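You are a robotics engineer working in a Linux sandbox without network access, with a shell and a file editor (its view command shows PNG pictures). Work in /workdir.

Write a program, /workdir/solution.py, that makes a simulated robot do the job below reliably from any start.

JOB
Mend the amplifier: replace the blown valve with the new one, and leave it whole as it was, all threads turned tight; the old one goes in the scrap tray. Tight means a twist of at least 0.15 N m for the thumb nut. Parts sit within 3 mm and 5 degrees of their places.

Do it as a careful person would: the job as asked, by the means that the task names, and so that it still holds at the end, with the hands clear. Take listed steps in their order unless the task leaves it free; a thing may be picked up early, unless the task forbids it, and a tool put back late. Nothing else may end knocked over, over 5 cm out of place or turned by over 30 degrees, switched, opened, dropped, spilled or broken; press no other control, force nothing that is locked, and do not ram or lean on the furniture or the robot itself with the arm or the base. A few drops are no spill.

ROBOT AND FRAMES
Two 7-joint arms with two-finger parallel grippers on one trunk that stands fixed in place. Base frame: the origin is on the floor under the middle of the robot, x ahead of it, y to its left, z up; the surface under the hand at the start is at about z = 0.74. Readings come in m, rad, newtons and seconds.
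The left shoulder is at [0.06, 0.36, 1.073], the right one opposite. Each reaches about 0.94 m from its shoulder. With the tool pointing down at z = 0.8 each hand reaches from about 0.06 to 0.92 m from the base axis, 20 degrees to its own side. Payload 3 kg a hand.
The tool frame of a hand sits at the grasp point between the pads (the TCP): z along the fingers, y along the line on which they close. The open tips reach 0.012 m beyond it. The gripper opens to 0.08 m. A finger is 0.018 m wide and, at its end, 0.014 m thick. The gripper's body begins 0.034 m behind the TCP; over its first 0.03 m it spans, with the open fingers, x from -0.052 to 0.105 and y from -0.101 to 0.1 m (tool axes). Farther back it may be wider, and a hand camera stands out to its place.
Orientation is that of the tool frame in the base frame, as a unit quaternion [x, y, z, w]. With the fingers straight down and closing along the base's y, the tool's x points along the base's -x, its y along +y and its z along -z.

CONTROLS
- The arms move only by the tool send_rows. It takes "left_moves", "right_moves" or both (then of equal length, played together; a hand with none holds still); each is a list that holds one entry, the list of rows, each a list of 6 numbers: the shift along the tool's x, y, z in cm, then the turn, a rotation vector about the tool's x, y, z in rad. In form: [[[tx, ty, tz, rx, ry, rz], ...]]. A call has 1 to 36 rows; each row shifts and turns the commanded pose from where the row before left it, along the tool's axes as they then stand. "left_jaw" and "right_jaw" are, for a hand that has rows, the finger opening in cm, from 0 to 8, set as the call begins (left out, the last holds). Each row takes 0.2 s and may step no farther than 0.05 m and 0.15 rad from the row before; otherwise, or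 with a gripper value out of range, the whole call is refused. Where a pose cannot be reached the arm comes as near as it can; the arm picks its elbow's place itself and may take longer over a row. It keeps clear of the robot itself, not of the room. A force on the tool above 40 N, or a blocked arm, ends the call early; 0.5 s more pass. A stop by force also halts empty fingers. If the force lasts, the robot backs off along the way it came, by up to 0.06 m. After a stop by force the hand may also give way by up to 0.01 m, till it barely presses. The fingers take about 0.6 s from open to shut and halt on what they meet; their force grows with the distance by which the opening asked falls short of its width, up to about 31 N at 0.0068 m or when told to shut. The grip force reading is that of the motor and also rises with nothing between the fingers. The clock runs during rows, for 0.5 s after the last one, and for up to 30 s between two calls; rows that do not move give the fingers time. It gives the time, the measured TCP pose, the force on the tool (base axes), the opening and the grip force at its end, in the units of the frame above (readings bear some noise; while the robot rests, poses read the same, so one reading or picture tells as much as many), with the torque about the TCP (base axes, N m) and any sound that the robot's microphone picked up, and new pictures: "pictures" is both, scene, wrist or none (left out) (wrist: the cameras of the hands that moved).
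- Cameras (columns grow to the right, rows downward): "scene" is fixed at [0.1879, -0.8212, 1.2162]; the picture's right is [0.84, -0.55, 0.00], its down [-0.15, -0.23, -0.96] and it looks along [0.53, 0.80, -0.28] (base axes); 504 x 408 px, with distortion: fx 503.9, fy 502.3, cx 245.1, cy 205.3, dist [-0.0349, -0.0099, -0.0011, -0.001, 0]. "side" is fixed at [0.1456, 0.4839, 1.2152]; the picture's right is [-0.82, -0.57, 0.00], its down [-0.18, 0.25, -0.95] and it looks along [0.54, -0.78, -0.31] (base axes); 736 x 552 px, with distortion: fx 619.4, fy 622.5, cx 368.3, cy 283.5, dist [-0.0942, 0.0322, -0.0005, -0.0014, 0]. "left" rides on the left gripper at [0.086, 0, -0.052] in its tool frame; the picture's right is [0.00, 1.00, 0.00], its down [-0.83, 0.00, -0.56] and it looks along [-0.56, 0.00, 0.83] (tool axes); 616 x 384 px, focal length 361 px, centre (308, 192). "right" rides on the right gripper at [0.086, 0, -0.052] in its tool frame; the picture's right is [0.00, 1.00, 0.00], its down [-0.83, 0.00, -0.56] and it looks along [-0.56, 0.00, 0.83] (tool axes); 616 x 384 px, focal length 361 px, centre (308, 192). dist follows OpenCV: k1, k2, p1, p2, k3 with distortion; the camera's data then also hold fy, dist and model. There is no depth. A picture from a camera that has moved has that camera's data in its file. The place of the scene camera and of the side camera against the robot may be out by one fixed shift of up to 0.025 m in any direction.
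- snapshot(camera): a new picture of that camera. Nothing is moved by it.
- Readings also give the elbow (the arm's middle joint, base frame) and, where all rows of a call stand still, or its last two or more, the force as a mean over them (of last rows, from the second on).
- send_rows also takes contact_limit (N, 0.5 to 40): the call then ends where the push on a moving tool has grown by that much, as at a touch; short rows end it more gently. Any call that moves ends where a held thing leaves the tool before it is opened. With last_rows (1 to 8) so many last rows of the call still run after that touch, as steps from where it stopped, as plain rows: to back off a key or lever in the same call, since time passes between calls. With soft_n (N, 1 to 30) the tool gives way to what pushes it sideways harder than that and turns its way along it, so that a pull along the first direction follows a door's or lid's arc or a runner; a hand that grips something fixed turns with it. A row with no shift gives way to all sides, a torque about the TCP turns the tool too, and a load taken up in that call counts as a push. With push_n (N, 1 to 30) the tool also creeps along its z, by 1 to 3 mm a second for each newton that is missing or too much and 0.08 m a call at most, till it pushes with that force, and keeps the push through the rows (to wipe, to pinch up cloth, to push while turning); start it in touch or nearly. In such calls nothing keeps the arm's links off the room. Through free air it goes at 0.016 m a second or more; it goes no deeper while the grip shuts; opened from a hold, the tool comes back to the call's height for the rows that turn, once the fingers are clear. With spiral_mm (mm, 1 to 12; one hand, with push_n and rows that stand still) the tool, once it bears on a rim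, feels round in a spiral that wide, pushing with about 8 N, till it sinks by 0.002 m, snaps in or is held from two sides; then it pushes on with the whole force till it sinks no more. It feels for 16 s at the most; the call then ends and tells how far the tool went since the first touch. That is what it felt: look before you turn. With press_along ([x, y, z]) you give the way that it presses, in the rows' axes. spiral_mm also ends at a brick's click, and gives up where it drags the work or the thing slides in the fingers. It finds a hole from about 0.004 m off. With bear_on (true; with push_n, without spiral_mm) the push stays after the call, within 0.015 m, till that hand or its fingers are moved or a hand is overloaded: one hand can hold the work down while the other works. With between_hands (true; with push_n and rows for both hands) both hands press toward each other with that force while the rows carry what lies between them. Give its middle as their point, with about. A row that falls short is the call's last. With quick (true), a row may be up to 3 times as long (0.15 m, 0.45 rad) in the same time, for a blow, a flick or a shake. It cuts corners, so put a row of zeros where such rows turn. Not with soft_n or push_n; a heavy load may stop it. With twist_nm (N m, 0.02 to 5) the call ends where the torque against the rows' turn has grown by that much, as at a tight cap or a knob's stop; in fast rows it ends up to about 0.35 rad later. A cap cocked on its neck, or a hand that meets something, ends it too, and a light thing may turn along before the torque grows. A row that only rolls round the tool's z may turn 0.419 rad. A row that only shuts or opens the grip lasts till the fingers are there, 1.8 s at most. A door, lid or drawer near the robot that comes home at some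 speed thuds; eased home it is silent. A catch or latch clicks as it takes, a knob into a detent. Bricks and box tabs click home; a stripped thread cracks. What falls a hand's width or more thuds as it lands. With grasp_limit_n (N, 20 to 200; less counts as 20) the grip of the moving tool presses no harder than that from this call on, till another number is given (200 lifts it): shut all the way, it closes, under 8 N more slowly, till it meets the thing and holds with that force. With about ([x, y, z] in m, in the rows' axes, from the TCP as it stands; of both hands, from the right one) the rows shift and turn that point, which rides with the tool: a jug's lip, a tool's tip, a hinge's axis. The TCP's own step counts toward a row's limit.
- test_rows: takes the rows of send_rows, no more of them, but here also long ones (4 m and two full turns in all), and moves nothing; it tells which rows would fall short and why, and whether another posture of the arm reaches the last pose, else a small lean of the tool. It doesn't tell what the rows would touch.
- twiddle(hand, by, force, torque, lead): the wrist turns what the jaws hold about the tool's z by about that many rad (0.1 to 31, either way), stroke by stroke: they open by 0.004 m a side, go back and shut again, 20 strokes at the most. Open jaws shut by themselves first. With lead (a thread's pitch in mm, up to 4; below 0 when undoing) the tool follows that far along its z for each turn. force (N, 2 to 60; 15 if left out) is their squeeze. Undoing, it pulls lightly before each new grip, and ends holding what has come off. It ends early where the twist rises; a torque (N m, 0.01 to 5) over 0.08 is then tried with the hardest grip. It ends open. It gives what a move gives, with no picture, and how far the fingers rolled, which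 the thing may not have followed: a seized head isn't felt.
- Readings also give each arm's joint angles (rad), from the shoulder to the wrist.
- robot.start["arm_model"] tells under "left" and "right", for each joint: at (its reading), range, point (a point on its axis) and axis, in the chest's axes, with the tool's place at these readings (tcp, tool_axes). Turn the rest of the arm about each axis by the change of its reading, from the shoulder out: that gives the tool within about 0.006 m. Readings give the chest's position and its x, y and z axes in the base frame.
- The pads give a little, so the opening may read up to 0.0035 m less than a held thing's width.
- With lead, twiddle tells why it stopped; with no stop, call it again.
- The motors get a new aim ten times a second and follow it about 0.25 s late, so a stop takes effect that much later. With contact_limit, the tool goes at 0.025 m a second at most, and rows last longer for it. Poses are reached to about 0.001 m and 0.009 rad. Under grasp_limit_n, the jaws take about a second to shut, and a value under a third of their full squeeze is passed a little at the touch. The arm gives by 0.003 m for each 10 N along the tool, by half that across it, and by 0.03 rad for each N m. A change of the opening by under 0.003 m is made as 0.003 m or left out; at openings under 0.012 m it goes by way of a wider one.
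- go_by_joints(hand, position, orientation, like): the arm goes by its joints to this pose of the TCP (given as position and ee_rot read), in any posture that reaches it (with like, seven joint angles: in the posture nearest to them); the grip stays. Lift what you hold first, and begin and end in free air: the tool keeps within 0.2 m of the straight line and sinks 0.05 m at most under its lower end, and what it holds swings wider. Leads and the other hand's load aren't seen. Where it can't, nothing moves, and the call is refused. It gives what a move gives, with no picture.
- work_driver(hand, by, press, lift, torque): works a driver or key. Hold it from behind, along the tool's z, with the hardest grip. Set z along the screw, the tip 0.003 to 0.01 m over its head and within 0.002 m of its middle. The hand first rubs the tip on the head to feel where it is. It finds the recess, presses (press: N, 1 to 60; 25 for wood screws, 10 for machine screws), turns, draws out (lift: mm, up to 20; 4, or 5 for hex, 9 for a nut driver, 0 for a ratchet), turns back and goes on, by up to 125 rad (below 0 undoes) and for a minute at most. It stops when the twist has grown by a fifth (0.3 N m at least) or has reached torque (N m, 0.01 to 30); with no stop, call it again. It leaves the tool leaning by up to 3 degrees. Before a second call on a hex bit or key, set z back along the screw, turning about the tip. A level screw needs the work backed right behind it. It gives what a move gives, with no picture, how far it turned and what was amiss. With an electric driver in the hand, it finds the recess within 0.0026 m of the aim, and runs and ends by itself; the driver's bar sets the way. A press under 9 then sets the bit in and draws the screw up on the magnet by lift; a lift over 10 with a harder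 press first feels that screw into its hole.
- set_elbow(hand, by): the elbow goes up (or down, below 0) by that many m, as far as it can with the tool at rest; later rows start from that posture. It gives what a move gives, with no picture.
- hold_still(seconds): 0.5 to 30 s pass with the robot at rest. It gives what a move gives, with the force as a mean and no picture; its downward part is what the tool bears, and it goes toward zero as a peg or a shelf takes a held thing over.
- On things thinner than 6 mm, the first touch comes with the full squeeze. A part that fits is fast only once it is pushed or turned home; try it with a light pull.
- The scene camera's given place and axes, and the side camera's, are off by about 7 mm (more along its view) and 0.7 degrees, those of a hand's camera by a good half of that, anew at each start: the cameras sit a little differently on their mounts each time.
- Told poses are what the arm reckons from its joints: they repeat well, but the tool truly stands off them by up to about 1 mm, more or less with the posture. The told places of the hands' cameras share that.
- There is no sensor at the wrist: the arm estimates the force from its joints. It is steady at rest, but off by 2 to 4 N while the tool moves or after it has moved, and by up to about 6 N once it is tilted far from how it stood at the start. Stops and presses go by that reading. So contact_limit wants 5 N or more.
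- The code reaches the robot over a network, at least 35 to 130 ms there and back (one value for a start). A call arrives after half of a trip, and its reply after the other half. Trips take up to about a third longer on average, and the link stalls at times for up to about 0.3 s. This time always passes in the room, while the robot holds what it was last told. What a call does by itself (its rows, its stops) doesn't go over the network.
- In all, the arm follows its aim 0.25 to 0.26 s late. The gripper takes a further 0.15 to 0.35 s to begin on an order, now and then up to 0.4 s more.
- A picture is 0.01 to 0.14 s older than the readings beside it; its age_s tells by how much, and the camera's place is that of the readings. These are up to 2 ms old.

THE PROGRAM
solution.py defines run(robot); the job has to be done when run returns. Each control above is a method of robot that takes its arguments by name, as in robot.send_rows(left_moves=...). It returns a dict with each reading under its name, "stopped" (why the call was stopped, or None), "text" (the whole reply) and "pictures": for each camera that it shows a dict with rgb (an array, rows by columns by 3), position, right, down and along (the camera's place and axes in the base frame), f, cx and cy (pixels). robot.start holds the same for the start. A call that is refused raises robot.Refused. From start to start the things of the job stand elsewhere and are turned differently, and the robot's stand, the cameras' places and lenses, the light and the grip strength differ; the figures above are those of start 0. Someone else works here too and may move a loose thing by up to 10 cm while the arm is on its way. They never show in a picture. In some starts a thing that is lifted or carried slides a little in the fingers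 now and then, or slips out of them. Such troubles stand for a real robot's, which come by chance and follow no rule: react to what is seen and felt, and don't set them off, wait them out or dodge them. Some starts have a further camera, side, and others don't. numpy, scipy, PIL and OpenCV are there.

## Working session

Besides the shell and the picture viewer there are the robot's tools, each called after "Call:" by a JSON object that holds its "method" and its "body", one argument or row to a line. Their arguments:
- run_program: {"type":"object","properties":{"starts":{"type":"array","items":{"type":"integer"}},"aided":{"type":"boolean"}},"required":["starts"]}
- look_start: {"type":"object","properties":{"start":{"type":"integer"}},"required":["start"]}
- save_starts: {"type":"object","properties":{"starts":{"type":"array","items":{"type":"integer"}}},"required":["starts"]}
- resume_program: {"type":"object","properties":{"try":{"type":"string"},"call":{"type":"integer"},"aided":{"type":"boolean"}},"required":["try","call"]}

Start 0 reads:
t: 0.0
left_position: [0.3338, 0.0372, 1.167]
left_ee_rot: [0.001, 1.0, 0.0, 0.0]
left_ft_force: [0.0, 0.0, 0.1]
left_torque: [0.0, 0.0, -0.01]
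left_opening: 0.0801
left_finger_force: 0.0
left_joint angles: [0.689, -0.436, 0.15, 2.265, 0.066, 1.309, 0.808]
left_elbow: [0.0059, 0.388, 1.3941]
right_position: [0.4463, -0.3074, 1.1124]
right_ee_rot: [-0.001, 1.0, 0.0, 0.0]
right_ft_force: [0.0, -0.2, -0.1]
right_torque: [0.01, 0.0, 0.01]
right_opening: 0.0801
right_finger_force: 0.1
right_joint angles: [0.04, -0.52, 0.084, 2.478, 0.045, 1.183, 0.094]
right_elbow: [-0.026, -0.356, 1.388]
chest position: [-0.0001, 0.0, 1.0731]
chest axes: [[1.0, 0.0004, 0.0], [-0.0004, 1.0, 0.0], [0.0, 0.0, 1.0]]
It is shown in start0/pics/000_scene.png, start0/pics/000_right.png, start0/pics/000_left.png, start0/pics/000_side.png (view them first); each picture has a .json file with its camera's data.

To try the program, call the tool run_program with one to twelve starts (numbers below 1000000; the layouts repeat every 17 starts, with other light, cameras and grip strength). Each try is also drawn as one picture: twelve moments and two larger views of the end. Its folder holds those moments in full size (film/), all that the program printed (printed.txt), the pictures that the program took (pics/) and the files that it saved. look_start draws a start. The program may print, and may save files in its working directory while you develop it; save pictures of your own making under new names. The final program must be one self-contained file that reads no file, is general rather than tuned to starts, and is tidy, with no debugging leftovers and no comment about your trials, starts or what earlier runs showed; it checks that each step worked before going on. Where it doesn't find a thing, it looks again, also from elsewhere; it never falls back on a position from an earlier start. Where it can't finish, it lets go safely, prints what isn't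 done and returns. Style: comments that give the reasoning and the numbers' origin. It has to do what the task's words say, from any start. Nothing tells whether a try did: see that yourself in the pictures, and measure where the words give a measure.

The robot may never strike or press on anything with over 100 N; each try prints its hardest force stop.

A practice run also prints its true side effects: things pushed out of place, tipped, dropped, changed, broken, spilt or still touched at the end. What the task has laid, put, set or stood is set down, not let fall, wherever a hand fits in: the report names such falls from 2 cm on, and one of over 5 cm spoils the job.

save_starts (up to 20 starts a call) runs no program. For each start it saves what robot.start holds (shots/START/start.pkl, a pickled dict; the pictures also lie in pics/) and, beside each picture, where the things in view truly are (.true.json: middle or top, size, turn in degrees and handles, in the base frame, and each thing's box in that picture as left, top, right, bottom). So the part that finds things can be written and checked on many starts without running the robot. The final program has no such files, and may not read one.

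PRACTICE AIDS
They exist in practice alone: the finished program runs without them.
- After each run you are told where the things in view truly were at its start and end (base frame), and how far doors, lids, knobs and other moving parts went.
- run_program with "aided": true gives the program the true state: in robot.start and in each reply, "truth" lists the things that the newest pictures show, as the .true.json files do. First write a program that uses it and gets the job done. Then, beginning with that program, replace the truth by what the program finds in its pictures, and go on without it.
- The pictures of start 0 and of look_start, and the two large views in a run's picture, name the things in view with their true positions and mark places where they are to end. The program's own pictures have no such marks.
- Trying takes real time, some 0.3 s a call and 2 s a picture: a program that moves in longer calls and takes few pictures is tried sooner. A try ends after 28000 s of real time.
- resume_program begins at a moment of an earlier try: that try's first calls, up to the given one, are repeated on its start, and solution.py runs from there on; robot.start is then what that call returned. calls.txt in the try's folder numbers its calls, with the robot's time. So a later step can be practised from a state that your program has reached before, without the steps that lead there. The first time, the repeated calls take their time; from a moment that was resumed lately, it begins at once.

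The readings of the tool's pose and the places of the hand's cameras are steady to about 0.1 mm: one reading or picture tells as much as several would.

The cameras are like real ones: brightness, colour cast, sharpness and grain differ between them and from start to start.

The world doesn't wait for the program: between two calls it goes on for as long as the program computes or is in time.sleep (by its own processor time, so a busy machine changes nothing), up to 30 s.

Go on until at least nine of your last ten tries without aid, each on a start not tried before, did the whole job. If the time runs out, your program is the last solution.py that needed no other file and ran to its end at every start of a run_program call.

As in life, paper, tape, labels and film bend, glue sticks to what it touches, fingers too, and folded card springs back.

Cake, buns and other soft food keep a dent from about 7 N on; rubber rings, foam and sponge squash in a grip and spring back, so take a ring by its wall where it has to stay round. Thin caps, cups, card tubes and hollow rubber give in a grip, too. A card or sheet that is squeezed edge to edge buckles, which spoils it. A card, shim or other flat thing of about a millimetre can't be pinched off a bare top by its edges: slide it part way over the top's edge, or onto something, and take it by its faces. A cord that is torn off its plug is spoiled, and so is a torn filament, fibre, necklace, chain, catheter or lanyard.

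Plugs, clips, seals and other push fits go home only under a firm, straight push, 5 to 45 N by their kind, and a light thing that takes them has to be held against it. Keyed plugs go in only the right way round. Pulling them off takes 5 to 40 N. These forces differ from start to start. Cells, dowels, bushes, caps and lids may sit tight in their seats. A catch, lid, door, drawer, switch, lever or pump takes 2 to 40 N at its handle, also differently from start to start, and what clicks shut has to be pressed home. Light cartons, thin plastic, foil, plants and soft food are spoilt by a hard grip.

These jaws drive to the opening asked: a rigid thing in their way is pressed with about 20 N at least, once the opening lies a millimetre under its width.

```bash
cd /workdir; ls -laR . | head -50; cat start0/pics/*.json; nproc; python3 -V; free -g
```

```text
.:
total 16
drwxr-xr-x  4 agent agent 4096 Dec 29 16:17 .
drwxr-xr-x 22 root  root  4096 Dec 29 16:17 ..
drwxr-xr-x  2 agent agent 4096 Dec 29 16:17 pics
drwxr-xr-x  3 agent agent 4096 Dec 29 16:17 start0

./pics:
total 8
drwxr-xr-x 2 agent agent 4096 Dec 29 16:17 .
drwxr-xr-x 4 agent agent 4096 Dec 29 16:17 ..

./start0:
total 12
drwxr-xr-x 3 agent agent 4096 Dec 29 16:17 .
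drwxr-xr-x 4 agent agent 4096 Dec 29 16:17 ..
drwxr-xr-x 2 agent agent 4096 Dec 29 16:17 pics

./start0/pics:
total 1560
drwxr-xr-x 2 agent agent   4096 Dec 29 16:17 .
drwxr-xr-x 3 agent agent   4096 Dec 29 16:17 ..
-rw-r--r-- 1 agent agent    194 Jan  1  1970 000_left.json
-rw-r--r-- 1 agent agent 364274 Jan  1  1970 000_left.png
-rw-r--r-- 1 agent agent    194 Jan  1  1970 000_right.json
-rw-r--r-- 1 agent agent 340130 Jan  1  1970 000_right.png
-rw-r--r-- 1 agent agent    275 Jan  1  1970 000_scene.json
-rw-r--r-- 1 agent agent 292411 Jan  1  1970 000_scene.png
-rw-r--r-- 1 agent agent    276 Jan  1  1970 000_side.json
-rw-r--r-- 1 agent agent 568430 Jan  1  1970 000_side.png
{"position": [0.2471, 0.0369, 1.2202], "right": [0.0006, 1.0, 0.0007], "down": [0.8265, -0.0008, 0.5628], "along": [0.5628, 0.0003, -0.8265], "f": 361.3, "cx": 308.0, "cy": 192.0, "age_s": 0.02}{"position": [0.3593, -0.3066, 1.166], "right": [-0.002, 1.0, 0.0008], "down": [0.8263, 0.0011, 0.5633], "along": [0.5633, 0.0017, -0.8263], "f": 361.3, "cx": 308.0, "cy": 192.0, "age_s": 0.048}{"position": [0.1879, -0.8212, 1.2162], "right": [0.8361, -0.5486, 0.0], "down": [-0.1536, -0.2341, -0.96], "along": [0.5267, 0.8026, -0.28], "f": 503.9, "cx": 245.1, "cy": 205.3, "fy": 502.3, "dist": [-0.0349, -0.0099, -0.0011, -0.001, 0], "model": "radial", "age_s": 0.069}{"position": [0.1456, 0.4839, 1.2152], "right": [-0.8232, -0.5677, 0.0], "down": [-0.1753, 0.2542, -0.9511], "along": [0.54, -0.783, -0.3088], "f": 619.4, "cx": 368.3, "cy": 283.5, "fy": 622.5, "dist": [-0.0942, 0.0322, -0.0005, -0.0014, 0], "model": "radial", "age_s": 0.087}2
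Python 3.13.15
               total        used        free      shared  buff/cache   available
Mem:               3           0           3           0           0           3
Swap:              0           0           0
```

View /workdir/start0/pics/000_scene.png

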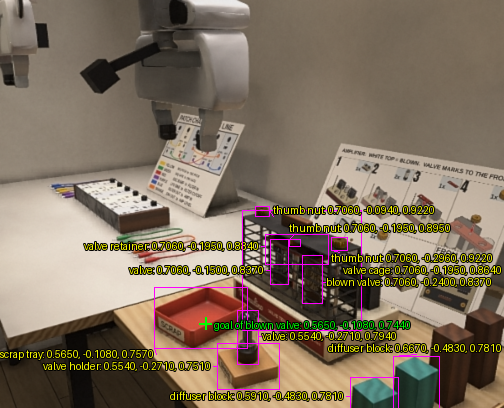

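View /workdir/start0/pics/000_side.png

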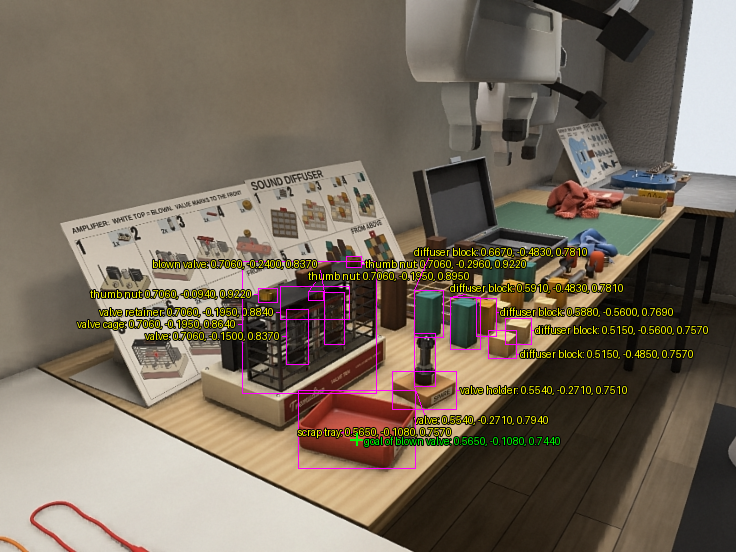

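View /workdir/start0/pics/000_left.png

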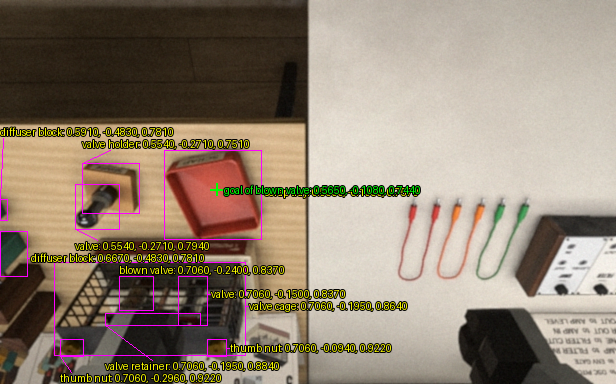

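View /workdir/start0/pics/000_right.png

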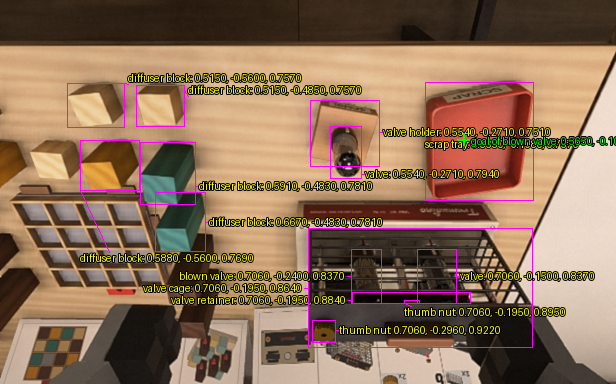

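Call:
{"method": "save_starts", "body": {
  "starts": [0,1,2,3,4,5,6,7,8,9,10,11,12,13,14,15,16]
}}

```text
shots/0: start.pkl, pics/000_scene.true.json, pics/000_right.true.json, pics/000_left.true.json, pics/000_side.true.json
shots/1: start.pkl, pics/000_scene.true.json, pics/000_right.true.json, pics/000_left.true.json, pics/000_side.true.json
shots/2: start.pkl, pics/000_scene.true.json, pics/000_right.true.json, pics/000_left.true.json, pics/000_side.true.json
shots/3: start.pkl, pics/000_scene.true.json, pics/000_right.true.json, pics/000_left.true.json, pics/000_side.true.json
shots/4: start.pkl, pics/000_scene.true.json, pics/000_right.true.json, pics/000_left.true.json, pics/000_side.true.json
shots/5: start.pkl, pics/000_scene.true.json, pics/000_right.true.json, pics/000_left.true.json, pics/000_side.true.json
shots/6: start.pkl, pics/000_scene.true.json, pics/000_right.true.json, pics/000_left.true.json, pics/000_side.true.json
shots/7: start.pkl, pics/000_scene.true.json, pics/000_right.true.json, pics/000_left.true.json, pics/000_side.true.json
shots/8: start.pkl, pics/000_scene.true.json, pics/000_right.true.json, pics/000_left.true.json, pics/000_side.true.json
shots/9: start.pkl, pics/000_scene.true.json, pics/000_right.true.json, pics/000_left.true.json, pics/000_side.true.json
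shots/10: start.pkl, pics/000_scene.true.json, pics/000_right.true.json, pics/000_left.true.json, pics/000_side.true.json
shots/11: start.pkl, pics/000_scene.true.json, pics/000_right.true.json, pics/000_left.true.json, pics/000_side.true.json
shots/12: start.pkl, pics/000_scene.true.json, pics/000_right.true.json, pics/000_left.true.json, pics/000_side.true.json
shots/13: start.pkl, pics/000_scene.true.json, pics/000_right.true.json, pics/000_left.true.json, pics/000_side.true.json
shots/14: start.pkl, pics/000_scene.true.json, pics/000_right.true.json, pics/000_left.true.json, pics/000_side.true.json
shots/15: start.pkl, pics/000_scene.true.json, pics/000_right.true.json, pics/000_left.true.json, pics/000_side.true.json
shots/16: start.pkl, pics/000_scene.true.json, pics/000_right.true.json, pics/000_left.true.json, pics/000_side.true.json
```

```bash
cd /workdir; ls shots/0 shots/0/pics; cat shots/0/pics/000_right.true.json; echo; python3 -c "
import pickle
d=pickle.load(open('shots/0/start.pkl','rb'))
for k,v in d.items():
    if k=='pictures':
        for c,p in v.items(): print(c,{kk:(vv if kk!='rgb' else vv.shape) for kk,vv in p.items()})
    else: print(k,repr(v))
"; pip list 2>/dev/null
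```

```text
shots/0:
pics
start.pkl

shots/0/pics:
000_left.json
000_left.png
000_left.true.json
000_right.json
000_right.png
000_right.true.json
000_scene.json
000_scene.png
000_scene.true.json
000_side.json
000_side.png
000_side.true.json
{"time_s": 0.0, "things": [{"name": "valve retainer", "centre": [0.706, -0.195, 0.884], "size": [0.132, 0.034, 0.008], "yaw": -90.0, "tilt": 0, "foot_top_z": [0.88, 0.888], "box": [352, 292, 470, 303]}, {"name": "valve cage", "centre": [0.706, -0.195, 0.864], "size": [0.236, 0.066, 0.149], "yaw": -90.0, "tilt": 0, "foot_top_z": [0.79, 0.939], "box": [308, 228, 532, 347]}, {"name": "valve", "centre": [0.706, -0.15, 0.837], "size": [0.032, 0.032, 0.092], "yaw": -90.0, "tilt": 0, "foot_top_z": [0.791, 0.884], "box": [417, 249, 456, 303]}, {"name": "valve", "centre": [0.554, -0.271, 0.794], "size": [0.032, 0.032, 0.092], "yaw": -101.0, "tilt": 0, "foot_top_z": [0.748, 0.84], "box": [330, 126, 361, 178]}, {"name": "thumb nut", "centre": [0.706, -0.195, 0.895], "size": [0.025, 0.025, 0.014], "yaw": -90.0, "tilt": 0, "foot_top_z": [0.888, 0.902], "box": [404, 300, 419, 303]}, {"name": "thumb nut", "centre": [0.706, -0.094, 0.922], "size": [0.025, 0.025, 0.014], "yaw": -90.0, "tilt": 0, "foot_top_z": [0.915, 0.929]}, {"name": "thumb nut", "centre": [0.706, -0.296, 0.922], "size": [0.025, 0.025, 0.014], "yaw": -90.0, "tilt": 0, "foot_top_z": [0.915, 0.929], "box": [312, 320, 335, 342]}, {"name": "blown valve", "centre": [0.706, -0.24, 0.837], "size": [0.032, 0.032, 0.092], "yaw": -90.0, "tilt": 0, "foot_top_z": [0.791, 0.884], "box": [351, 249, 381, 303]}, {"name": "scrap", "top": [0.565, -0.108, 0.744], "size": [0.104, 0.124], "yaw": -78.0}, {"name": "valve holder", "centre": [0.554, -0.271, 0.751], "size": [0.07, 0.07, 0.022], "yaw": -101.0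, "tilt": 0, "foot_top_z": [0.74, 0.762], "box": [310, 100, 379, 166]}, {"name": "diffuser block", "centre": [0.591, -0.483, 0.781], "size": [0.038, 0.038, 0.082], "yaw": -96.0, "tilt": 0, "foot_top_z": [0.74, 0.822], "box": [140, 142, 195, 204]}, {"name": "diffuser block", "centre": [0.515, -0.485, 0.757], "size": [0.038, 0.038, 0.034], "yaw": -90.0, "tilt": 0, "foot_top_z": [0.74, 0.774], "box": [136, 85, 184, 126]}, {"name": "scrap tray", "centre": [0.565, -0.108, 0.757], "size": [0.11, 0.13, 0.035], "yaw": -78.0, "tilt": 0, "foot_top_z": [0.74, 0.775], "box": [425, 82, 533, 200]}, {"name": "diffuser block", "centre": [0.667, -0.483, 0.781], "size": [0.038, 0.038, 0.082], "yaw": -91.0, "tilt": 0, "foot_top_z": [0.74, 0.822], "box": [155, 192, 205, 251]}, {"name": "diffuser block", "centre": [0.515, -0.56, 0.757], "size": [0.038, 0.038, 0.034], "yaw": -84.0, "tilt": 0, "foot_top_z": [0.74, 0.774], "box": [67, 83, 124, 127]}, {"name": "diffuser block", "centre": [0.588, -0.56, 0.769], "size": [0.038, 0.038, 0.058], "yaw": -87.0, "tilt": 0, "foot_top_z": [0.74, 0.798], "box": [80, 140, 139, 190]}]}
stopped None
text 't: 0.0\nleft_position: [0.3338, 0.0372, 1.167]\nleft_ee_rot: [0.001, 1.0, 0.0, 0.0]\nleft_ft_force: [0.0, 0.0, 0.1]\nleft_torque: [0.0, 0.0, -0.01]\nleft_opening: 0.0801\nleft_finger_force: 0.0\nleft_joint angles: [0.689, -0.436, 0.15, 2.265, 0.066, 1.309, 0.808]\nleft_elbow: [0.0059, 0.388, 1.3941]\nright_position: [0.4463, -0.3074, 1.1124]\nright_ee_rot: [-0.001, 1.0, 0.0, 0.0]\nright_ft_force: [0.0, -0.2, -0.1]\nright_torque: [0.01, 0.0, 0.01]\nright_opening: 0.0801\nright_finger_force: 0.1\nright_joint angles: [0.04, -0.52, 0.084, 2.478, 0.045, 1.183, 0.094]\nright_elbow: [-0.026, -0.356, 1.388]\nchest position: [-0.0001, 0.0, 1.0731]\nchest axes: [[1.0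, 0.0004, 0.0], [-0.0004, 1.0, 0.0], [0.0, 0.0, 1.0]]'
t 0.0
left_position [0.3338, 0.0372, 1.167]
left_ee_rot [0.001, 1.0, 0.0, 0.0]
left_ft_force [0.0, 0.0, 0.1]
left_torque [0.0, 0.0, -0.01]
left_opening 0.0801
left_finger_force 0.0
left_joint angles [0.689, -0.436, 0.15, 2.265, 0.066, 1.309, 0.808]
left_elbow [0.0059, 0.388, 1.3941]
right_position [0.4463, -0.3074, 1.1124]
right_ee_rot [-0.001, 1.0, 0.0, 0.0]
right_ft_force [0.0, -0.2, -0.1]
right_torque [0.01, 0.0, 0.01]
right_opening 0.0801
right_finger_force 0.1
right_joint angles [0.04, -0.52, 0.084, 2.478, 0.045, 1.183, 0.094]
right_elbow [-0.026, -0.356, 1.388]
chest position [-0.0001, 0.0, 1.0731]
chest axes [[1.0, 0.0004, 0.0], [-0.0004, 1.0, 0.0], [0.0, 0.0, 1.0]]
scene {'position': array([ 0.1879, -0.8212,  1.2162]), 'right': array([ 0.8361, -0.5486,  0.    ]), 'down': array([-0.1536, -0.2341, -0.96  ]), 'along': array([ 0.5267,  0.8026, -0.28  ]), 'f': 503.9, 'cx': 245.1, 'cy': 205.3, 'fy': 502.3, 'dist': array([-0.0349, -0.0099, -0.0011, -0.001 ,  0.    ]), 'model': 'radial', 'age_s': 0.069, 'rgb': (408, 504, 3)}
right {'position': array([ 0.3593, -0.3066,  1.166 ]), 'right': array([-2.e-03,  1.e+00,  8.e-04]), 'down': array([0.8263, 0.0011, 0.5633]), 'along': array([ 0.5633,  0.0017, -0.8263]), 'f': 361.3, 'cx': 308.0, 'cy': 192.0, 'age_s': 0.048, 'rgb': (384, 616, 3)}
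left {'position': array([0.2471, 0.0369, 1.2202]), 'right': array([6.e-04, 1.e+00, 7.e-04]), 'down': array([ 8.265e-01, -8.000e-04,  5.628e-01]), 'along': array([ 5.628e-01,  3.000e-04, -8.265e-01]), 'f': 361.3, 'cx': 308.0, 'cy': 192.0, 'age_s': 0.02, 'rgb': (384, 616, 3)}
side {'position': array([0.1456, 0.4839, 1.2152]), 'right': array([-0.8232, -0.5677,  0.    ]), 'down': array([-0.1753,  0.2542, -0.9511]), 'along': array([ 0.54  , -0.783 , -0.3088]), 'f': 619.4, 'cx': 368.3, 'cy': 283.5, 'fy': 622.5, 'dist': array([-0.0942,  0.0322, -0.0005, -0.0014,  0.    ]), 'model': 'radial', 'age_s': 0.087, 'rgb': (552, 736, 3)}
arm_model {'left': {'at': [0.68923, -0.43616, 0.1508, 2.26491, 0.06562, 1.30935, 0.80774], 'range': [[-2.86234, 2.86234], [-1.72788, 1.72788], [-2.86234, 2.86234], [0.10472, 3.03687], [-2.86234, 2.86234], [-0.57596, 3.12414], [-3.64774, 2.07694]], 'point': [[0.06, 0.36, 0.0], [0.06, 0.36, 0.0], [-0.043, 0.4449, 0.2864], [0.0061, 0.3883, 0.3209], [0.2729, 0.1008, 0.3011], [0.2729, 0.1008, 0.3011], [0.3337, 0.0371, 0.194]], 'axis': [[0.0, 0.0, -1.0], [0.6359, 0.7718, 0.0], [0.3261, -0.2687, -0.9064], [0.7338, 0.6764, 0.0635], [-0.6667, 0.699, 0.2587], [0.7236, 0.6902, 0.0002], [0.0, -0.0003, 1.0]], 'slides': [False, False, False, False, False, False, False], 'tcp': [0.3337, 0.0371, 0.094], 'tool_axes': [[-1.0, 0.0013, 0.0], [0.0013, 1.0, 0.0003], [0.0, 0.0003, -1.0]]}, 'right': {'at': [0.03962, -0.52081, 0.0843, 2.47767, 0.04555, 1.18298, 0.09477], 'range': [[-2.86234, 2.86234], [-1.72788, 1.72788], [-2.86234, 2.86234], [0.10472, 3.03687], [-2.86234, 2.86234], [-0.57596, 3.12414], [-3.64774, 2.07694]], 'point': [[0.06, -0.36, 0.0], [0.06, -0.36, 0.0], [-0.0971, -0.3662, 0.2741], [-0.0261, -0.3565, 0.315], [0.3584, -0.3158, 0.2463], [0.3584, -0.3158, 0.2463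], [0.4461, -0.3074, 0.1394]], 'axis': [[0.0, 0.0, 1.0], [-0.0396, 0.9992, 0.0], [-0.4972, -0.0197, 0.8674], [-0.1124, 0.9928, -0.0419], [0.9218, 0.0884, -0.3776], [-0.0954, 0.9954, 0.0002], [0.0006, 0.0003, -1.0]], 'slides': [False, False, False, False, False, False, False], 'tcp': [0.4461, -0.3074, 0.0394], 'tool_axes': [[-1.0, -0.0007, -0.0006], [-0.0007, 1.0, 0.0003], [0.0006, 0.0003, -1.0]]}}
```

```bash
cd /workdir; cat > summ.py <<'E'
import json,glob,pickle
for s in range(17):
    th={}
    for f in glob.glob(f'shots/{s}/pics/*.true.json'):
        for t in json.load(open(f))['things']:
            c=t.get('centre',t.get('top'))
            th[(t['name'],tuple(c))]=t
    d=pickle.load(open(f'shots/{s}/start.pkl','rb'))
    print('==',s,list(d['pictures']),'L',d['left_position'],'R',d['right_position'],'chest',d['chest position'],d['chest axes'][0], 'scene',d['pictures']['scene']['position'])
    for (n,c),t in sorted(th.items()):
        if 'diffuser' in n: continue
        print('   ',n,c,t['size'],t['yaw'],t.get('foot_top_z'))
E
python3 summ.py; python3 -c "
import cv2,scipy,numpy,PIL;print(cv2.__version__,scipy.__version__,numpy.__version__,PIL.__version__)"; python3 -m pip list 2>/dev/null; which gcc g++
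```

```text
== 0 ['scene', 'right', 'left', 'side'] L [0.3338, 0.0372, 1.167] R [0.4463, -0.3074, 1.1124] chest [-0.0001, 0.0, 1.0731] [1.0, 0.0004, 0.0] scene [ 0.1879 -0.8212  1.2162]
    blown valve (0.706, -0.24, 0.837) [0.032, 0.032, 0.092] -90.0 [0.791, 0.884]
    scrap (0.565, -0.108, 0.744) [0.104, 0.124] -78.0 None
    scrap tray (0.565, -0.108, 0.757) [0.11, 0.13, 0.035] -78.0 [0.74, 0.775]
    thumb nut (0.706, -0.296, 0.922) [0.025, 0.025, 0.014] -90.0 [0.915, 0.929]
    thumb nut (0.706, -0.195, 0.895) [0.025, 0.025, 0.014] -90.0 [0.888, 0.902]
    thumb nut (0.706, -0.094, 0.922) [0.025, 0.025, 0.014] -90.0 [0.915, 0.929]
    valve (0.554, -0.271, 0.794) [0.032, 0.032, 0.092] -101.0 [0.748, 0.84]
    valve (0.706, -0.15, 0.837) [0.032, 0.032, 0.092] -90.0 [0.791, 0.884]
    valve cage (0.706, -0.195, 0.864) [0.236, 0.066, 0.149] -90.0 [0.79, 0.939]
    valve holder (0.554, -0.271, 0.751) [0.07, 0.07, 0.022] -101.0 [0.74, 0.762]
    valve retainer (0.706, -0.195, 0.884) [0.132, 0.034, 0.008] -90.0 [0.88, 0.888]
== 1 ['scene', 'right', 'left', 'side'] L [0.574, 0.3068, 1.1786] R [0.6274, -0.2537, 1.1921] chest [0.0, 0.0, 1.073] [1.0, 0.0, 0.0] scene [-0.0766 -0.9355  1.1705]
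    blown valve (0.656, -0.04, 0.837) [0.032, 0.032, 0.092] -90.0 [0.791, 0.884]
    red plug (0.554, 0.406, 0.746) [0.011, 0.011, 0.05] 90.0 [0.74, 0.751]
    scrap (0.511, 0.093, 0.744) [0.104, 0.124] -105.0 None
    thumb nut (0.656, -0.096, 0.922) [0.025, 0.025, 0.014] -90.0 [0.915, 0.929]
    thumb nut (0.656, 0.005, 0.895) [0.025, 0.025, 0.014] -90.0 [0.888, 0.902]
    thumb nut (0.656, 0.106, 0.922) [0.025, 0.025, 0.014] -90.0 [0.915, 0.929]
    valve (0.544, -0.095, 0.794) [0.032, 0.032, 0.092] -90.0 [0.748, 0.84]
    valve (0.656, 0.05, 0.837) [0.032, 0.032, 0.092] -90.0 [0.791, 0.884]
    valve cage (0.656, 0.005, 0.864) [0.236, 0.066, 0.149] -90.0 [0.79, 0.939]
    valve retainer (0.656, 0.005, 0.884) [0.132, 0.034, 0.008] -90.0 [0.88, 0.888]
== 2 ['scene', 'right', 'left', 'side'] L [0.5867, 0.334, 1.1987] R [0.569, -0.1532, 1.121] chest [0.0002, -0.0001, 1.0731] [1.0, 0.0, 0.0] scene [-0.0958  1.0034  1.1952]
    blown valve (0.706, 0.01, 0.837) [0.032, 0.032, 0.092] -90.0 [0.791, 0.884]
    scrap (0.563, 0.09, 0.744) [0.104, 0.124] -117.0 None
    thumb nut (0.706, -0.046, 0.922) [0.025, 0.025, 0.014] -90.0 [0.915, 0.929]
    thumb nut (0.706, 0.055, 0.895) [0.025, 0.025, 0.014] -90.0 [0.888, 0.902]
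    thumb nut (0.706, 0.156, 0.922) [0.025, 0.025, 0.014] -90.0 [0.915, 0.929]
    valve (0.577, -0.085, 0.794) [0.032, 0.032, 0.092] -67.0 [0.748, 0.84]
    valve (0.706, 0.1, 0.837) [0.032, 0.032, 0.092] -90.0 [0.791, 0.884]
    valve cage (0.706, 0.055, 0.864) [0.236, 0.066, 0.149] -90.0 [0.79, 0.939]
    valve holder (0.577, -0.085, 0.751) [0.07, 0.07, 0.022] -67.0 [0.74, 0.762]
    valve retainer (0.706, 0.055, 0.884) [0.132, 0.034, 0.008] -90.0 [0.88, 0.888]
== 3 ['scene', 'right', 'left', 'side'] L [0.6503, 0.1307, 1.1219] R [0.5202, -0.3068, 1.1539] chest [-0.0, 0.0, 1.0729] [1.0, 0.0004, 0.0] scene [0.1414 0.4915 1.1236]
    blown valve (0.756, -0.19, 0.837) [0.032, 0.032, 0.092] -90.0 [0.791, 0.884]
    orange plug (0.654, 0.328, 0.746) [0.011, 0.011, 0.05] 90.0 [0.74, 0.751]
4.12.0 1.16.1 2.3.5 12.3.0Traceback (most recent call last):
  File "/workdir/summ.py", line 12, in <module>
    print('   ',n,c,t['size'],t['yaw'],t.get('foot_top_z'))
                    ~^^^^^^^^
KeyError: 'size'
which: no gcc in (/usr/local/sbin:/usr/local/bin:/usr/sbin:/usr/bin:/sbin:/bin)
which: no g++ in (/usr/local/sbin:/usr/local/bin:/usr/sbin:/usr/bin:/sbin:/bin)
```

```bash
cd /workdir; mkdir -p v; python3 -c "
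import pickle,cv2,numpy as np
for c in ['scene','side']:
  d=pickle.load(open('shots/0/start.pkl','rb'))
  im=d['pictures'][c]['rgb'][:,:,::-1]
  cv2.imwrite(f'v/s0_{c}.png',cv2.resize(im,None,fx=2,fy=2,interpolation=cv2.INTER_CUBIC))
ims=[]
for s in range(17):
  d=pickle.load(open(f'shots/{s}/start.pkl','rb'))
  ims.append(cv2.resize(d['pictures']['right']['rgb'][:,:,::-1],(462,288)))
ims+= [np.zeros_like(ims[0])]*3
cv2.imwrite('v/all_right.png',np.vstack([np.hstack(ims[i*4:i*4+4]) for i in range(5)]))
"
```

```text
(no output)
```

View /workdir/v/s0_side.png

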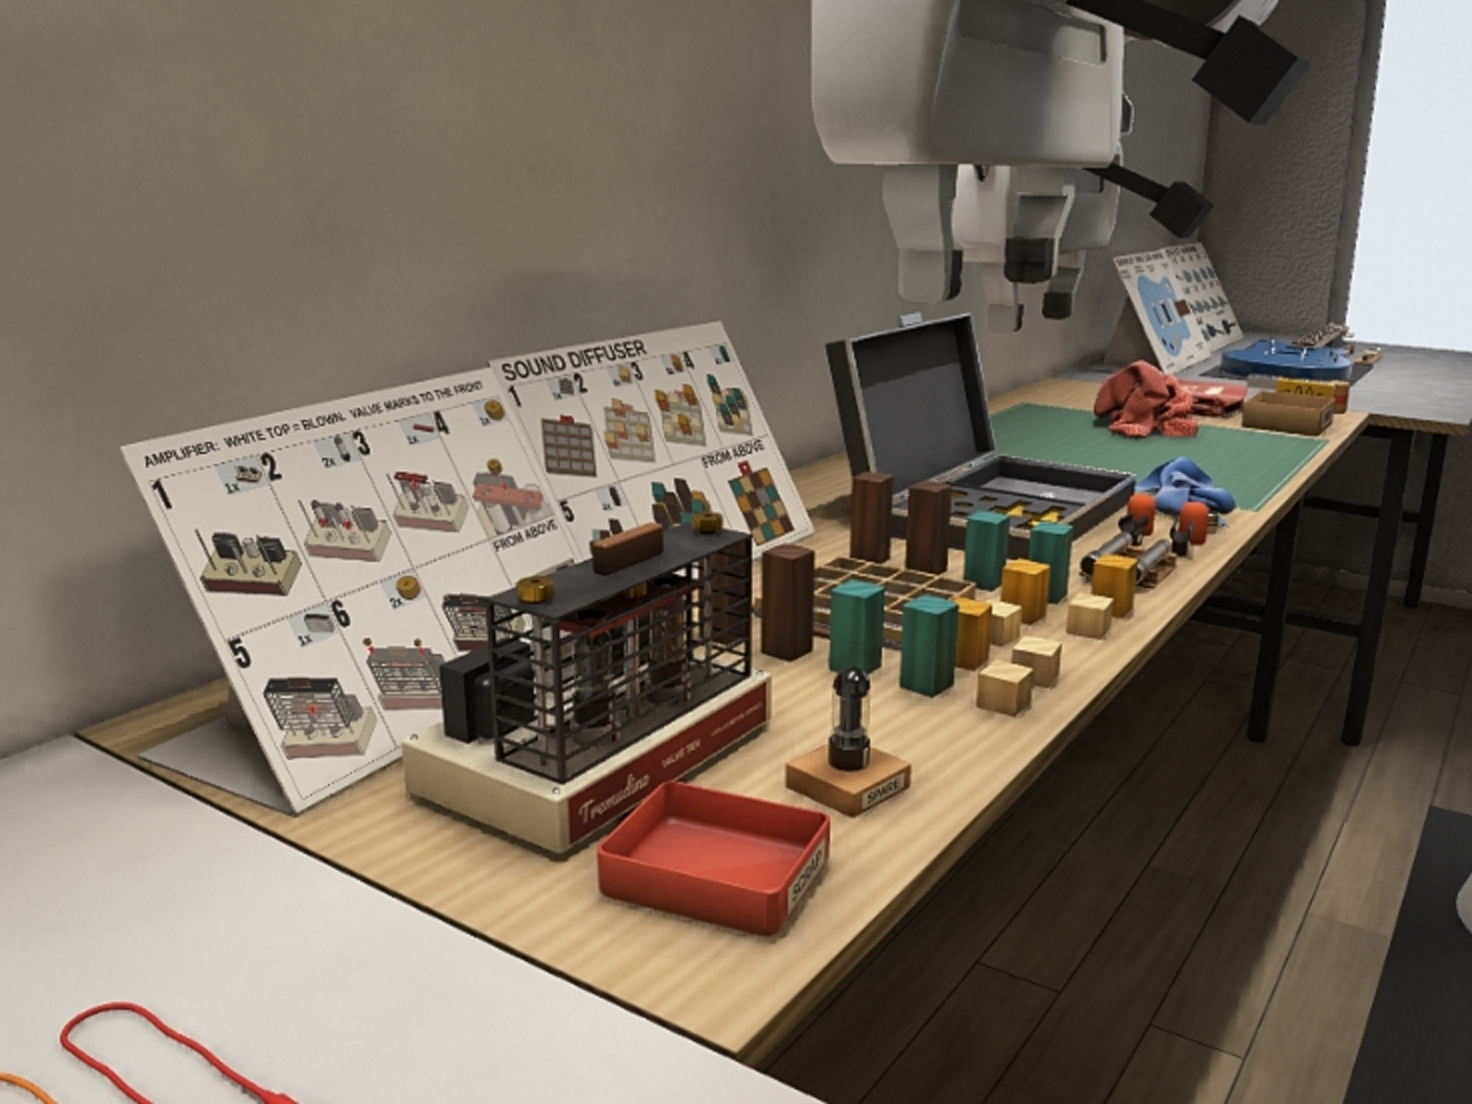

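View /workdir/v/all_right.png

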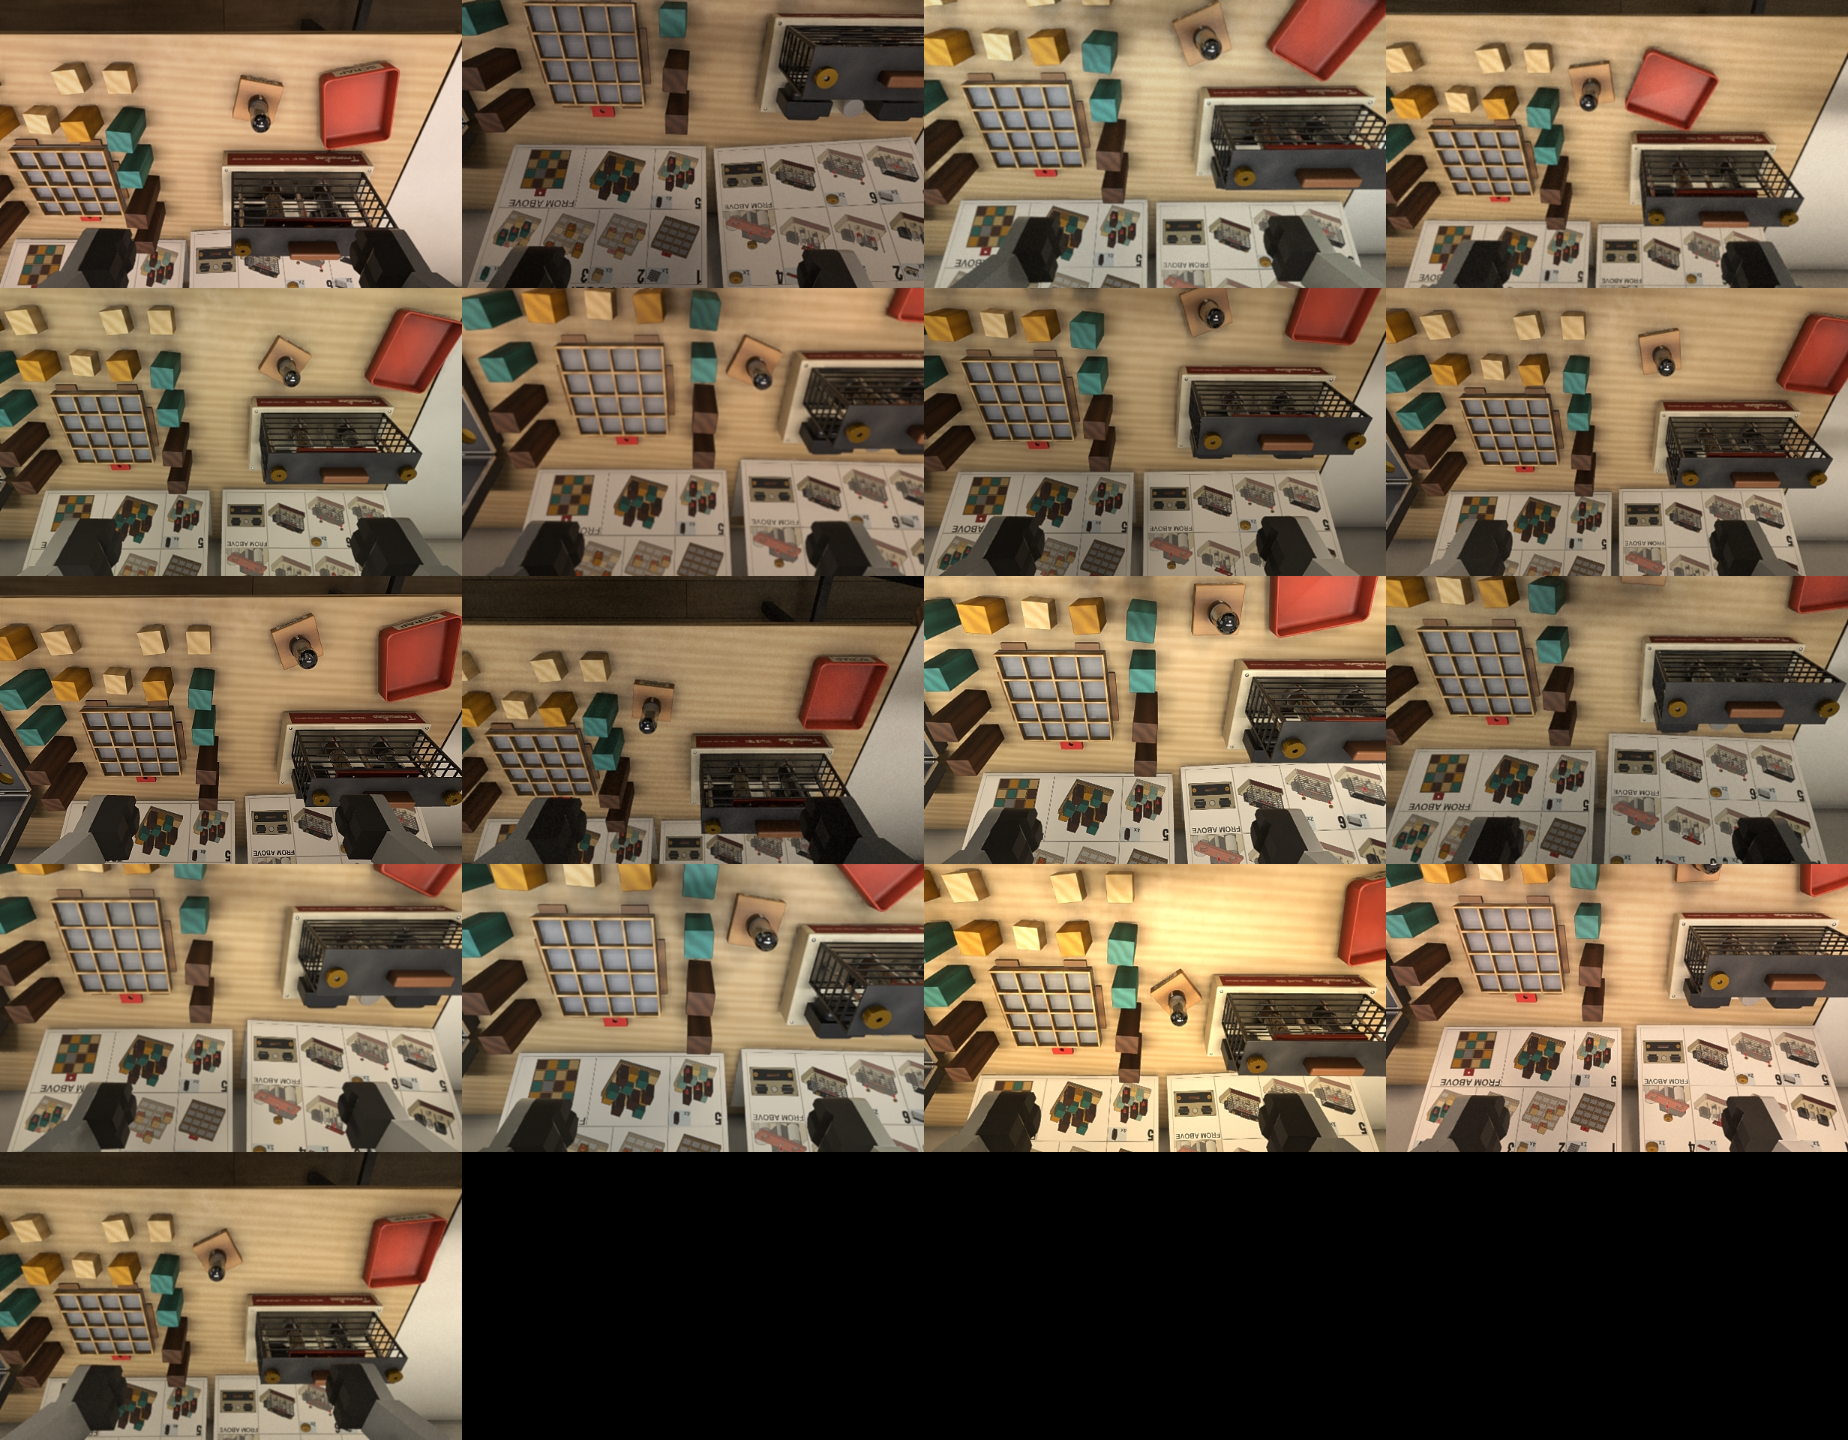

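```bash
cd /workdir; cat > summ.py <<'E'
import json,glob,pickle
for s in range(17):
    th={}
    for f in glob.glob(f'shots/{s}/pics/*.true.json'):
        for t in json.load(open(f))['things']:
            c=t.get('centre',t.get('top'))
            if c is None: continue
            th[(t['name'],tuple(c))]=t
    d=pickle.load(open(f'shots/{s}/start.pkl','rb'))
    o=f"{s:2d} {len(d['pictures'])} L{d['left_position']} R{d['right_position']} sc{d['pictures']['scene']['position']}\n    "
    for (n,c),t in sorted(th.items()):
        if n in('valve cage','blown valve','scrap','valve holder') or (n=='valve' and c[2]<0.8):
            o+=f" {n}{c[:2]} {t['yaw']};"
    print(o)
E
python3 summ.py
```

```text
 0 4 L[0.3338, 0.0372, 1.167] R[0.4463, -0.3074, 1.1124] sc[ 0.1879 -0.8212  1.2162]
     blown valve(0.706, -0.24) -90.0; scrap(0.565, -0.108) -78.0; valve(0.554, -0.271) -101.0; valve cage(0.706, -0.195) -90.0; valve holder(0.554, -0.271) -101.0;
 1 4 L[0.574, 0.3068, 1.1786] R[0.6274, -0.2537, 1.1921] sc[-0.0766 -0.9355  1.1705]
     blown valve(0.656, -0.04) -90.0; scrap(0.511, 0.093) -105.0; valve(0.544, -0.095) -90.0; valve cage(0.656, 0.005) -90.0;
 2 4 L[0.5867, 0.334, 1.1987] R[0.569, -0.1532, 1.121] sc[-0.0958  1.0034  1.1952]
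     blown valve(0.706, 0.01) -90.0; scrap(0.563, 0.09) -117.0; valve(0.577, -0.085) -67.0; valve cage(0.706, 0.055) -90.0; valve holder(0.577, -0.085) -67.0;
 3 4 L[0.6503, 0.1307, 1.1219] R[0.5202, -0.3068, 1.1539] sc[0.1414 0.4915 1.1236]
     blown valve(0.756, -0.19) -90.0; scrap(0.621, -0.216) -20.0; valve(0.611, -0.35) -82.0; valve cage(0.756, -0.145) -90.0; valve holder(0.611, -0.35) -82.0;
 4 4 L[0.3341, 0.0355, 1.1609] R[0.4922, -0.3691, 1.1916] sc[ 0.0806 -0.6983  1.2774]
     blown valve(0.706, -0.24) -90.0; scrap(0.57, -0.048) -100.0; valve(0.589, -0.272) -118.0; valve cage(0.706, -0.195) -90.0;
 5 4 L[0.5099, 0.2099, 1.143] R[0.5496, -0.2978, 1.1514] sc[ 0.1332 -0.5914  1.461 ]
     blown valve(0.656, -0.04) -90.0; scrap(0.497, 0.06) -94.0; valve(0.631, -0.196) -113.0; valve cage(0.656, 0.005) -90.0;
 6 4 L[0.5867, 0.3, 1.2066] R[0.5174, -0.1808, 1.1806] sc[ 0.1592 -0.4939  1.472 ]
     blown valve(0.656, -0.04) -90.0; scrap(0.498, 0.108) -94.0; valve(0.514, -0.093) -69.0; valve cage(0.656, 0.005) -90.0; valve holder(0.514, -0.093) -69.0;
 7 4 L[0.6726, 0.1037, 1.148] R[0.444, -0.3651, 1.1817] sc[-0.1281 -0.8028  1.6344]
     blown valve(0.656, -0.19) -90.0; scrap(0.516, 0.008) -97.0; valve(0.511, -0.285) -80.0; valve cage(0.656, -0.145) -90.0; valve holder(0.511, -0.285) -80.0;
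 8 4 L[0.6696, 0.1239, 1.1459] R[0.4617, -0.4311, 1.1405] sc[ 0.0563 -0.74    1.1816]
     blown valve(0.706, -0.24) -90.0; scrap(0.549, -0.118) -73.0; valve(0.521, -0.322) -67.0; valve cage(0.706, -0.195) -90.0; valve holder(0.521, -0.322) -67.0;
 9 4 L[0.6252, 0.1206, 1.1548] R[0.4682, -0.3296, 1.1234] sc[ 0.1115 -0.7514  1.1092]
     blown valve(0.756, -0.24) -90.0; scrap(0.616, -0.069) -91.0; valve(0.633, -0.397) -98.0; valve cage(0.756, -0.195) -90.0; valve holder(0.633, -0.397) -98.0;
10 4 L[0.5792, 0.1786, 1.1405] R[0.5304, -0.2671, 1.1263] sc[0.004  0.7611 1.6169]
     blown valve(0.656, -0.04) -90.0; scrap(0.502, -0.033) -168.0; valve(0.534, -0.173) -89.0; valve cage(0.656, 0.005) -90.0; valve holder(0.534, -0.173) -89.0;
11 4 L[0.665, 0.1309, 1.1531] R[0.5575, -0.374, 1.1845] sc[0.2444 0.6382 1.1007]
     blown valve(0.656, -0.24) -90.0; scrap(0.498, -0.041) -82.0; valve(0.494, -0.334) -93.0; valve cage(0.656, -0.195) -90.0; valve holder(0.494, -0.334) -93.0;
12 4 L[0.5949, 0.2394, 1.2075] R[0.5837, -0.2242, 1.167] sc[ 0.052  -0.5588  1.2579]
     blown valve(0.656, -0.04) -90.0; scrap(0.517, 0.069) -112.0; valve(0.478, -0.138) -81.0; valve cage(0.656, 0.005) -90.0; valve holder(0.478, -0.138) -81.0;
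13 4 L[0.6025, 0.2866, 1.1179] R[0.6169, -0.2421, 1.11] sc[ 0.1094 -0.6201  1.1573]
     blown valve(0.706, 0.01) -90.0; scrap(0.557, 0.006) 140.0; valve(0.659, -0.148) -98.0; valve cage(0.706, 0.055) -90.0; valve holder(0.659, -0.148) -98.0;
14 4 L[0.5173, 0.1217, 1.1782] R[0.4721, -0.335, 1.1352] sc[ 0.1007 -0.641   1.3774]
     blown valve(0.656, -0.14) -90.0; scrap(0.507, 0.02) -76.0; valve(0.651, -0.294) -52.0; valve cage(0.656, -0.095) -90.0; valve holder(0.651, -0.294) -52.0;
15 4 L[0.5323, 0.2655, 1.1477] R[0.614, -0.1837, 1.1996] sc[0.0542 0.6101 1.2066]
     blown valve(0.706, 0.01) -90.0; scrap(0.553, 0.164) -70.0; valve(0.575, -0.054) -87.0; valve cage(0.706, 0.055) -90.0;
16 4 L[0.4848, 0.0148, 1.1812] R[0.3786, -0.4193, 1.1576] sc[-0.203  -1.0527  1.2724]
     blown valve(0.656, -0.29) -90.0; scrap(0.511, -0.099) -84.0; valve(0.516, -0.438) -63.0; valve cage(0.656, -0.245) -90.0; valve holder(0.516, -0.438) -63.0;
```

```bash
cd /workdir; cat > lib.py <<'E'
import numpy as np, cv2, pickle, os, math
from scipy.spatial.transform import Rotation as Rot
DOWN=np.array([[-1.,0,0],[0,1,0],[0,0,-1]])
def Rz(a): return Rot.from_rotvec([0,0,a]).as_matrix()
def Ry(a): return Rot.from_rotvec([0,a,0]).as_matrix()
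def Rx(a): return Rot.from_rotvec([a,0,0]).as_matrix()
def down(yaw=0,pitch=0): return Rz(yaw)@Ry(pitch)@DOWN
class B:
    def __init__(s,robot):
        s.r=robot; s.last=dict(robot.start); s.n=0
    def upd(s,rep):
        s.last.update(rep); return rep
    def pos(s,h): return np.array(s.last[h+'_position'])
    def rot(s,h): return Rot.from_quat(s.last[h+'_ee_rot']).as_matrix()
    def rows(s,h,p,R,step=0.045,astep=0.14,p0=None,R0=None):
        p0=s.pos(h) if p0 is None else p0; R0=s.rot(h) if R0 is None else R0
        R=R0 if R is None else R
        rv=Rot.from_matrix(R0.T@R).as_rotvec(); d=np.array(p)-p0
        n=max(1,int(np.ceil(max(np.linalg.norm(d)/step,np.linalg.norm(rv)/astep))))
        out=[];Rc=R0
        for i in range(n):
            out.append([float(x) for x in list(100*Rc.T@d/n)+list(rv/n)])
            Rc=Rc@Rot.from_rotvec(rv/n).as_matrix()
        return out
    def send(s,h,rows,jaw=None,**kw):
        for i in range(0,len(rows),36):
            a={h+'_moves':[rows[i:i+36]]}
            if jaw is not None: a[h+'_jaw']=jaw*100
            rep=s.upd(s.r.send_rows(**a,**kw))
            if rep['stopped']: print('STOP',rep['stopped']); break
        return rep
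    def go(s,h,p,R=None,jaw=None,step=0.045,**kw):
        rep=s.send(h,s.rows(h,p,R,step),jaw,**kw)
        e=s.pos(h)-np.array(p)
        ea=0 if R is None else Rot.from_matrix(s.rot(h).T@R).magnitude()
        print(f't={rep["t"]:.1f} go',h,np.round(p,4),'err mm',np.round(e*1000,1),'ang',round(ea,4),'F',rep[h+'_ft_force'],'T',rep[h+'_torque'],'open',rep[h+'_opening'],rep[h+'_finger_force'])
        return rep
    def jaw(s,h,w,n=1,**kw):
        rep=s.send(h,[[0]*6]*n,w,**kw)
        print(f't={rep["t"]:.1f} jaw',h,w,'open',rep[h+'_opening'],rep[h+'_finger_force'],'F',rep[h+'_ft_force'],'T',rep[h+'_torque'],'pos',rep[h+'_position'])
        return rep
    def snap(s,cam,tag=''):
        rep=s.upd(s.r.snapshot(camera=cam))
        pic=dict(rep['pictures'][cam])
        if cam in('left','right'):
            pic['tcp']=s.pos(cam);pic['R']=s.rot(cam);pic['opening']=s.last[cam+'_opening']
        pic['truth']=rep.get('truth')
        pickle.dump(pic,open(f'p{s.n:03d}_{cam}_{tag}.pkl','wb')); s.n+=1
        return pic
CAMP=np.array([0.086,0,-0.052]); CAMA=np.array([-0.5628,0,0.8265])
def view_pose(target,dist,R):
    return np.array(target)-R@CAMA*dist-R@CAMP
def things(rep):
    t=rep['truth']
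    return t
E
cat > solution.py <<'E'
import sys,os
sys.path.insert(0,'/workdir')
from lib import *
def run(robot):
    print(os.getcwd(), robot.start.get('truth'))
    b=B(robot)
    h='right'
    cx,cy=0.706,-0.195
    b.go('left',[0.35,0.3,1.15],down())
    rep=b.go(h,view_pose([cx+0.15,cy,0.87],0.3,down(0,-0.3)),down(0,-0.3)); print(rep['text'])
    b.snap(h,'sheet')
    for i,(t,d,R) in enumerate([([cx,cy,0.92],0.22,down()),([cx,cy-0.101,0.92],0.14,down()),([cx,cy,0.92],0.25,down(0,0.6)),([0.554,-0.271,0.80],0.2,down()),([0.554,-0.271,0.80],0.18,down(0,-0.5)),([0.554,-0.271,0.84],0.15,down(0,0.5))]):
        b.go(h,view_pose(t,d,R),R); b.snap(h,f'v{i}')
    print(b.last['text'])
E
```

```text
(no output)
```

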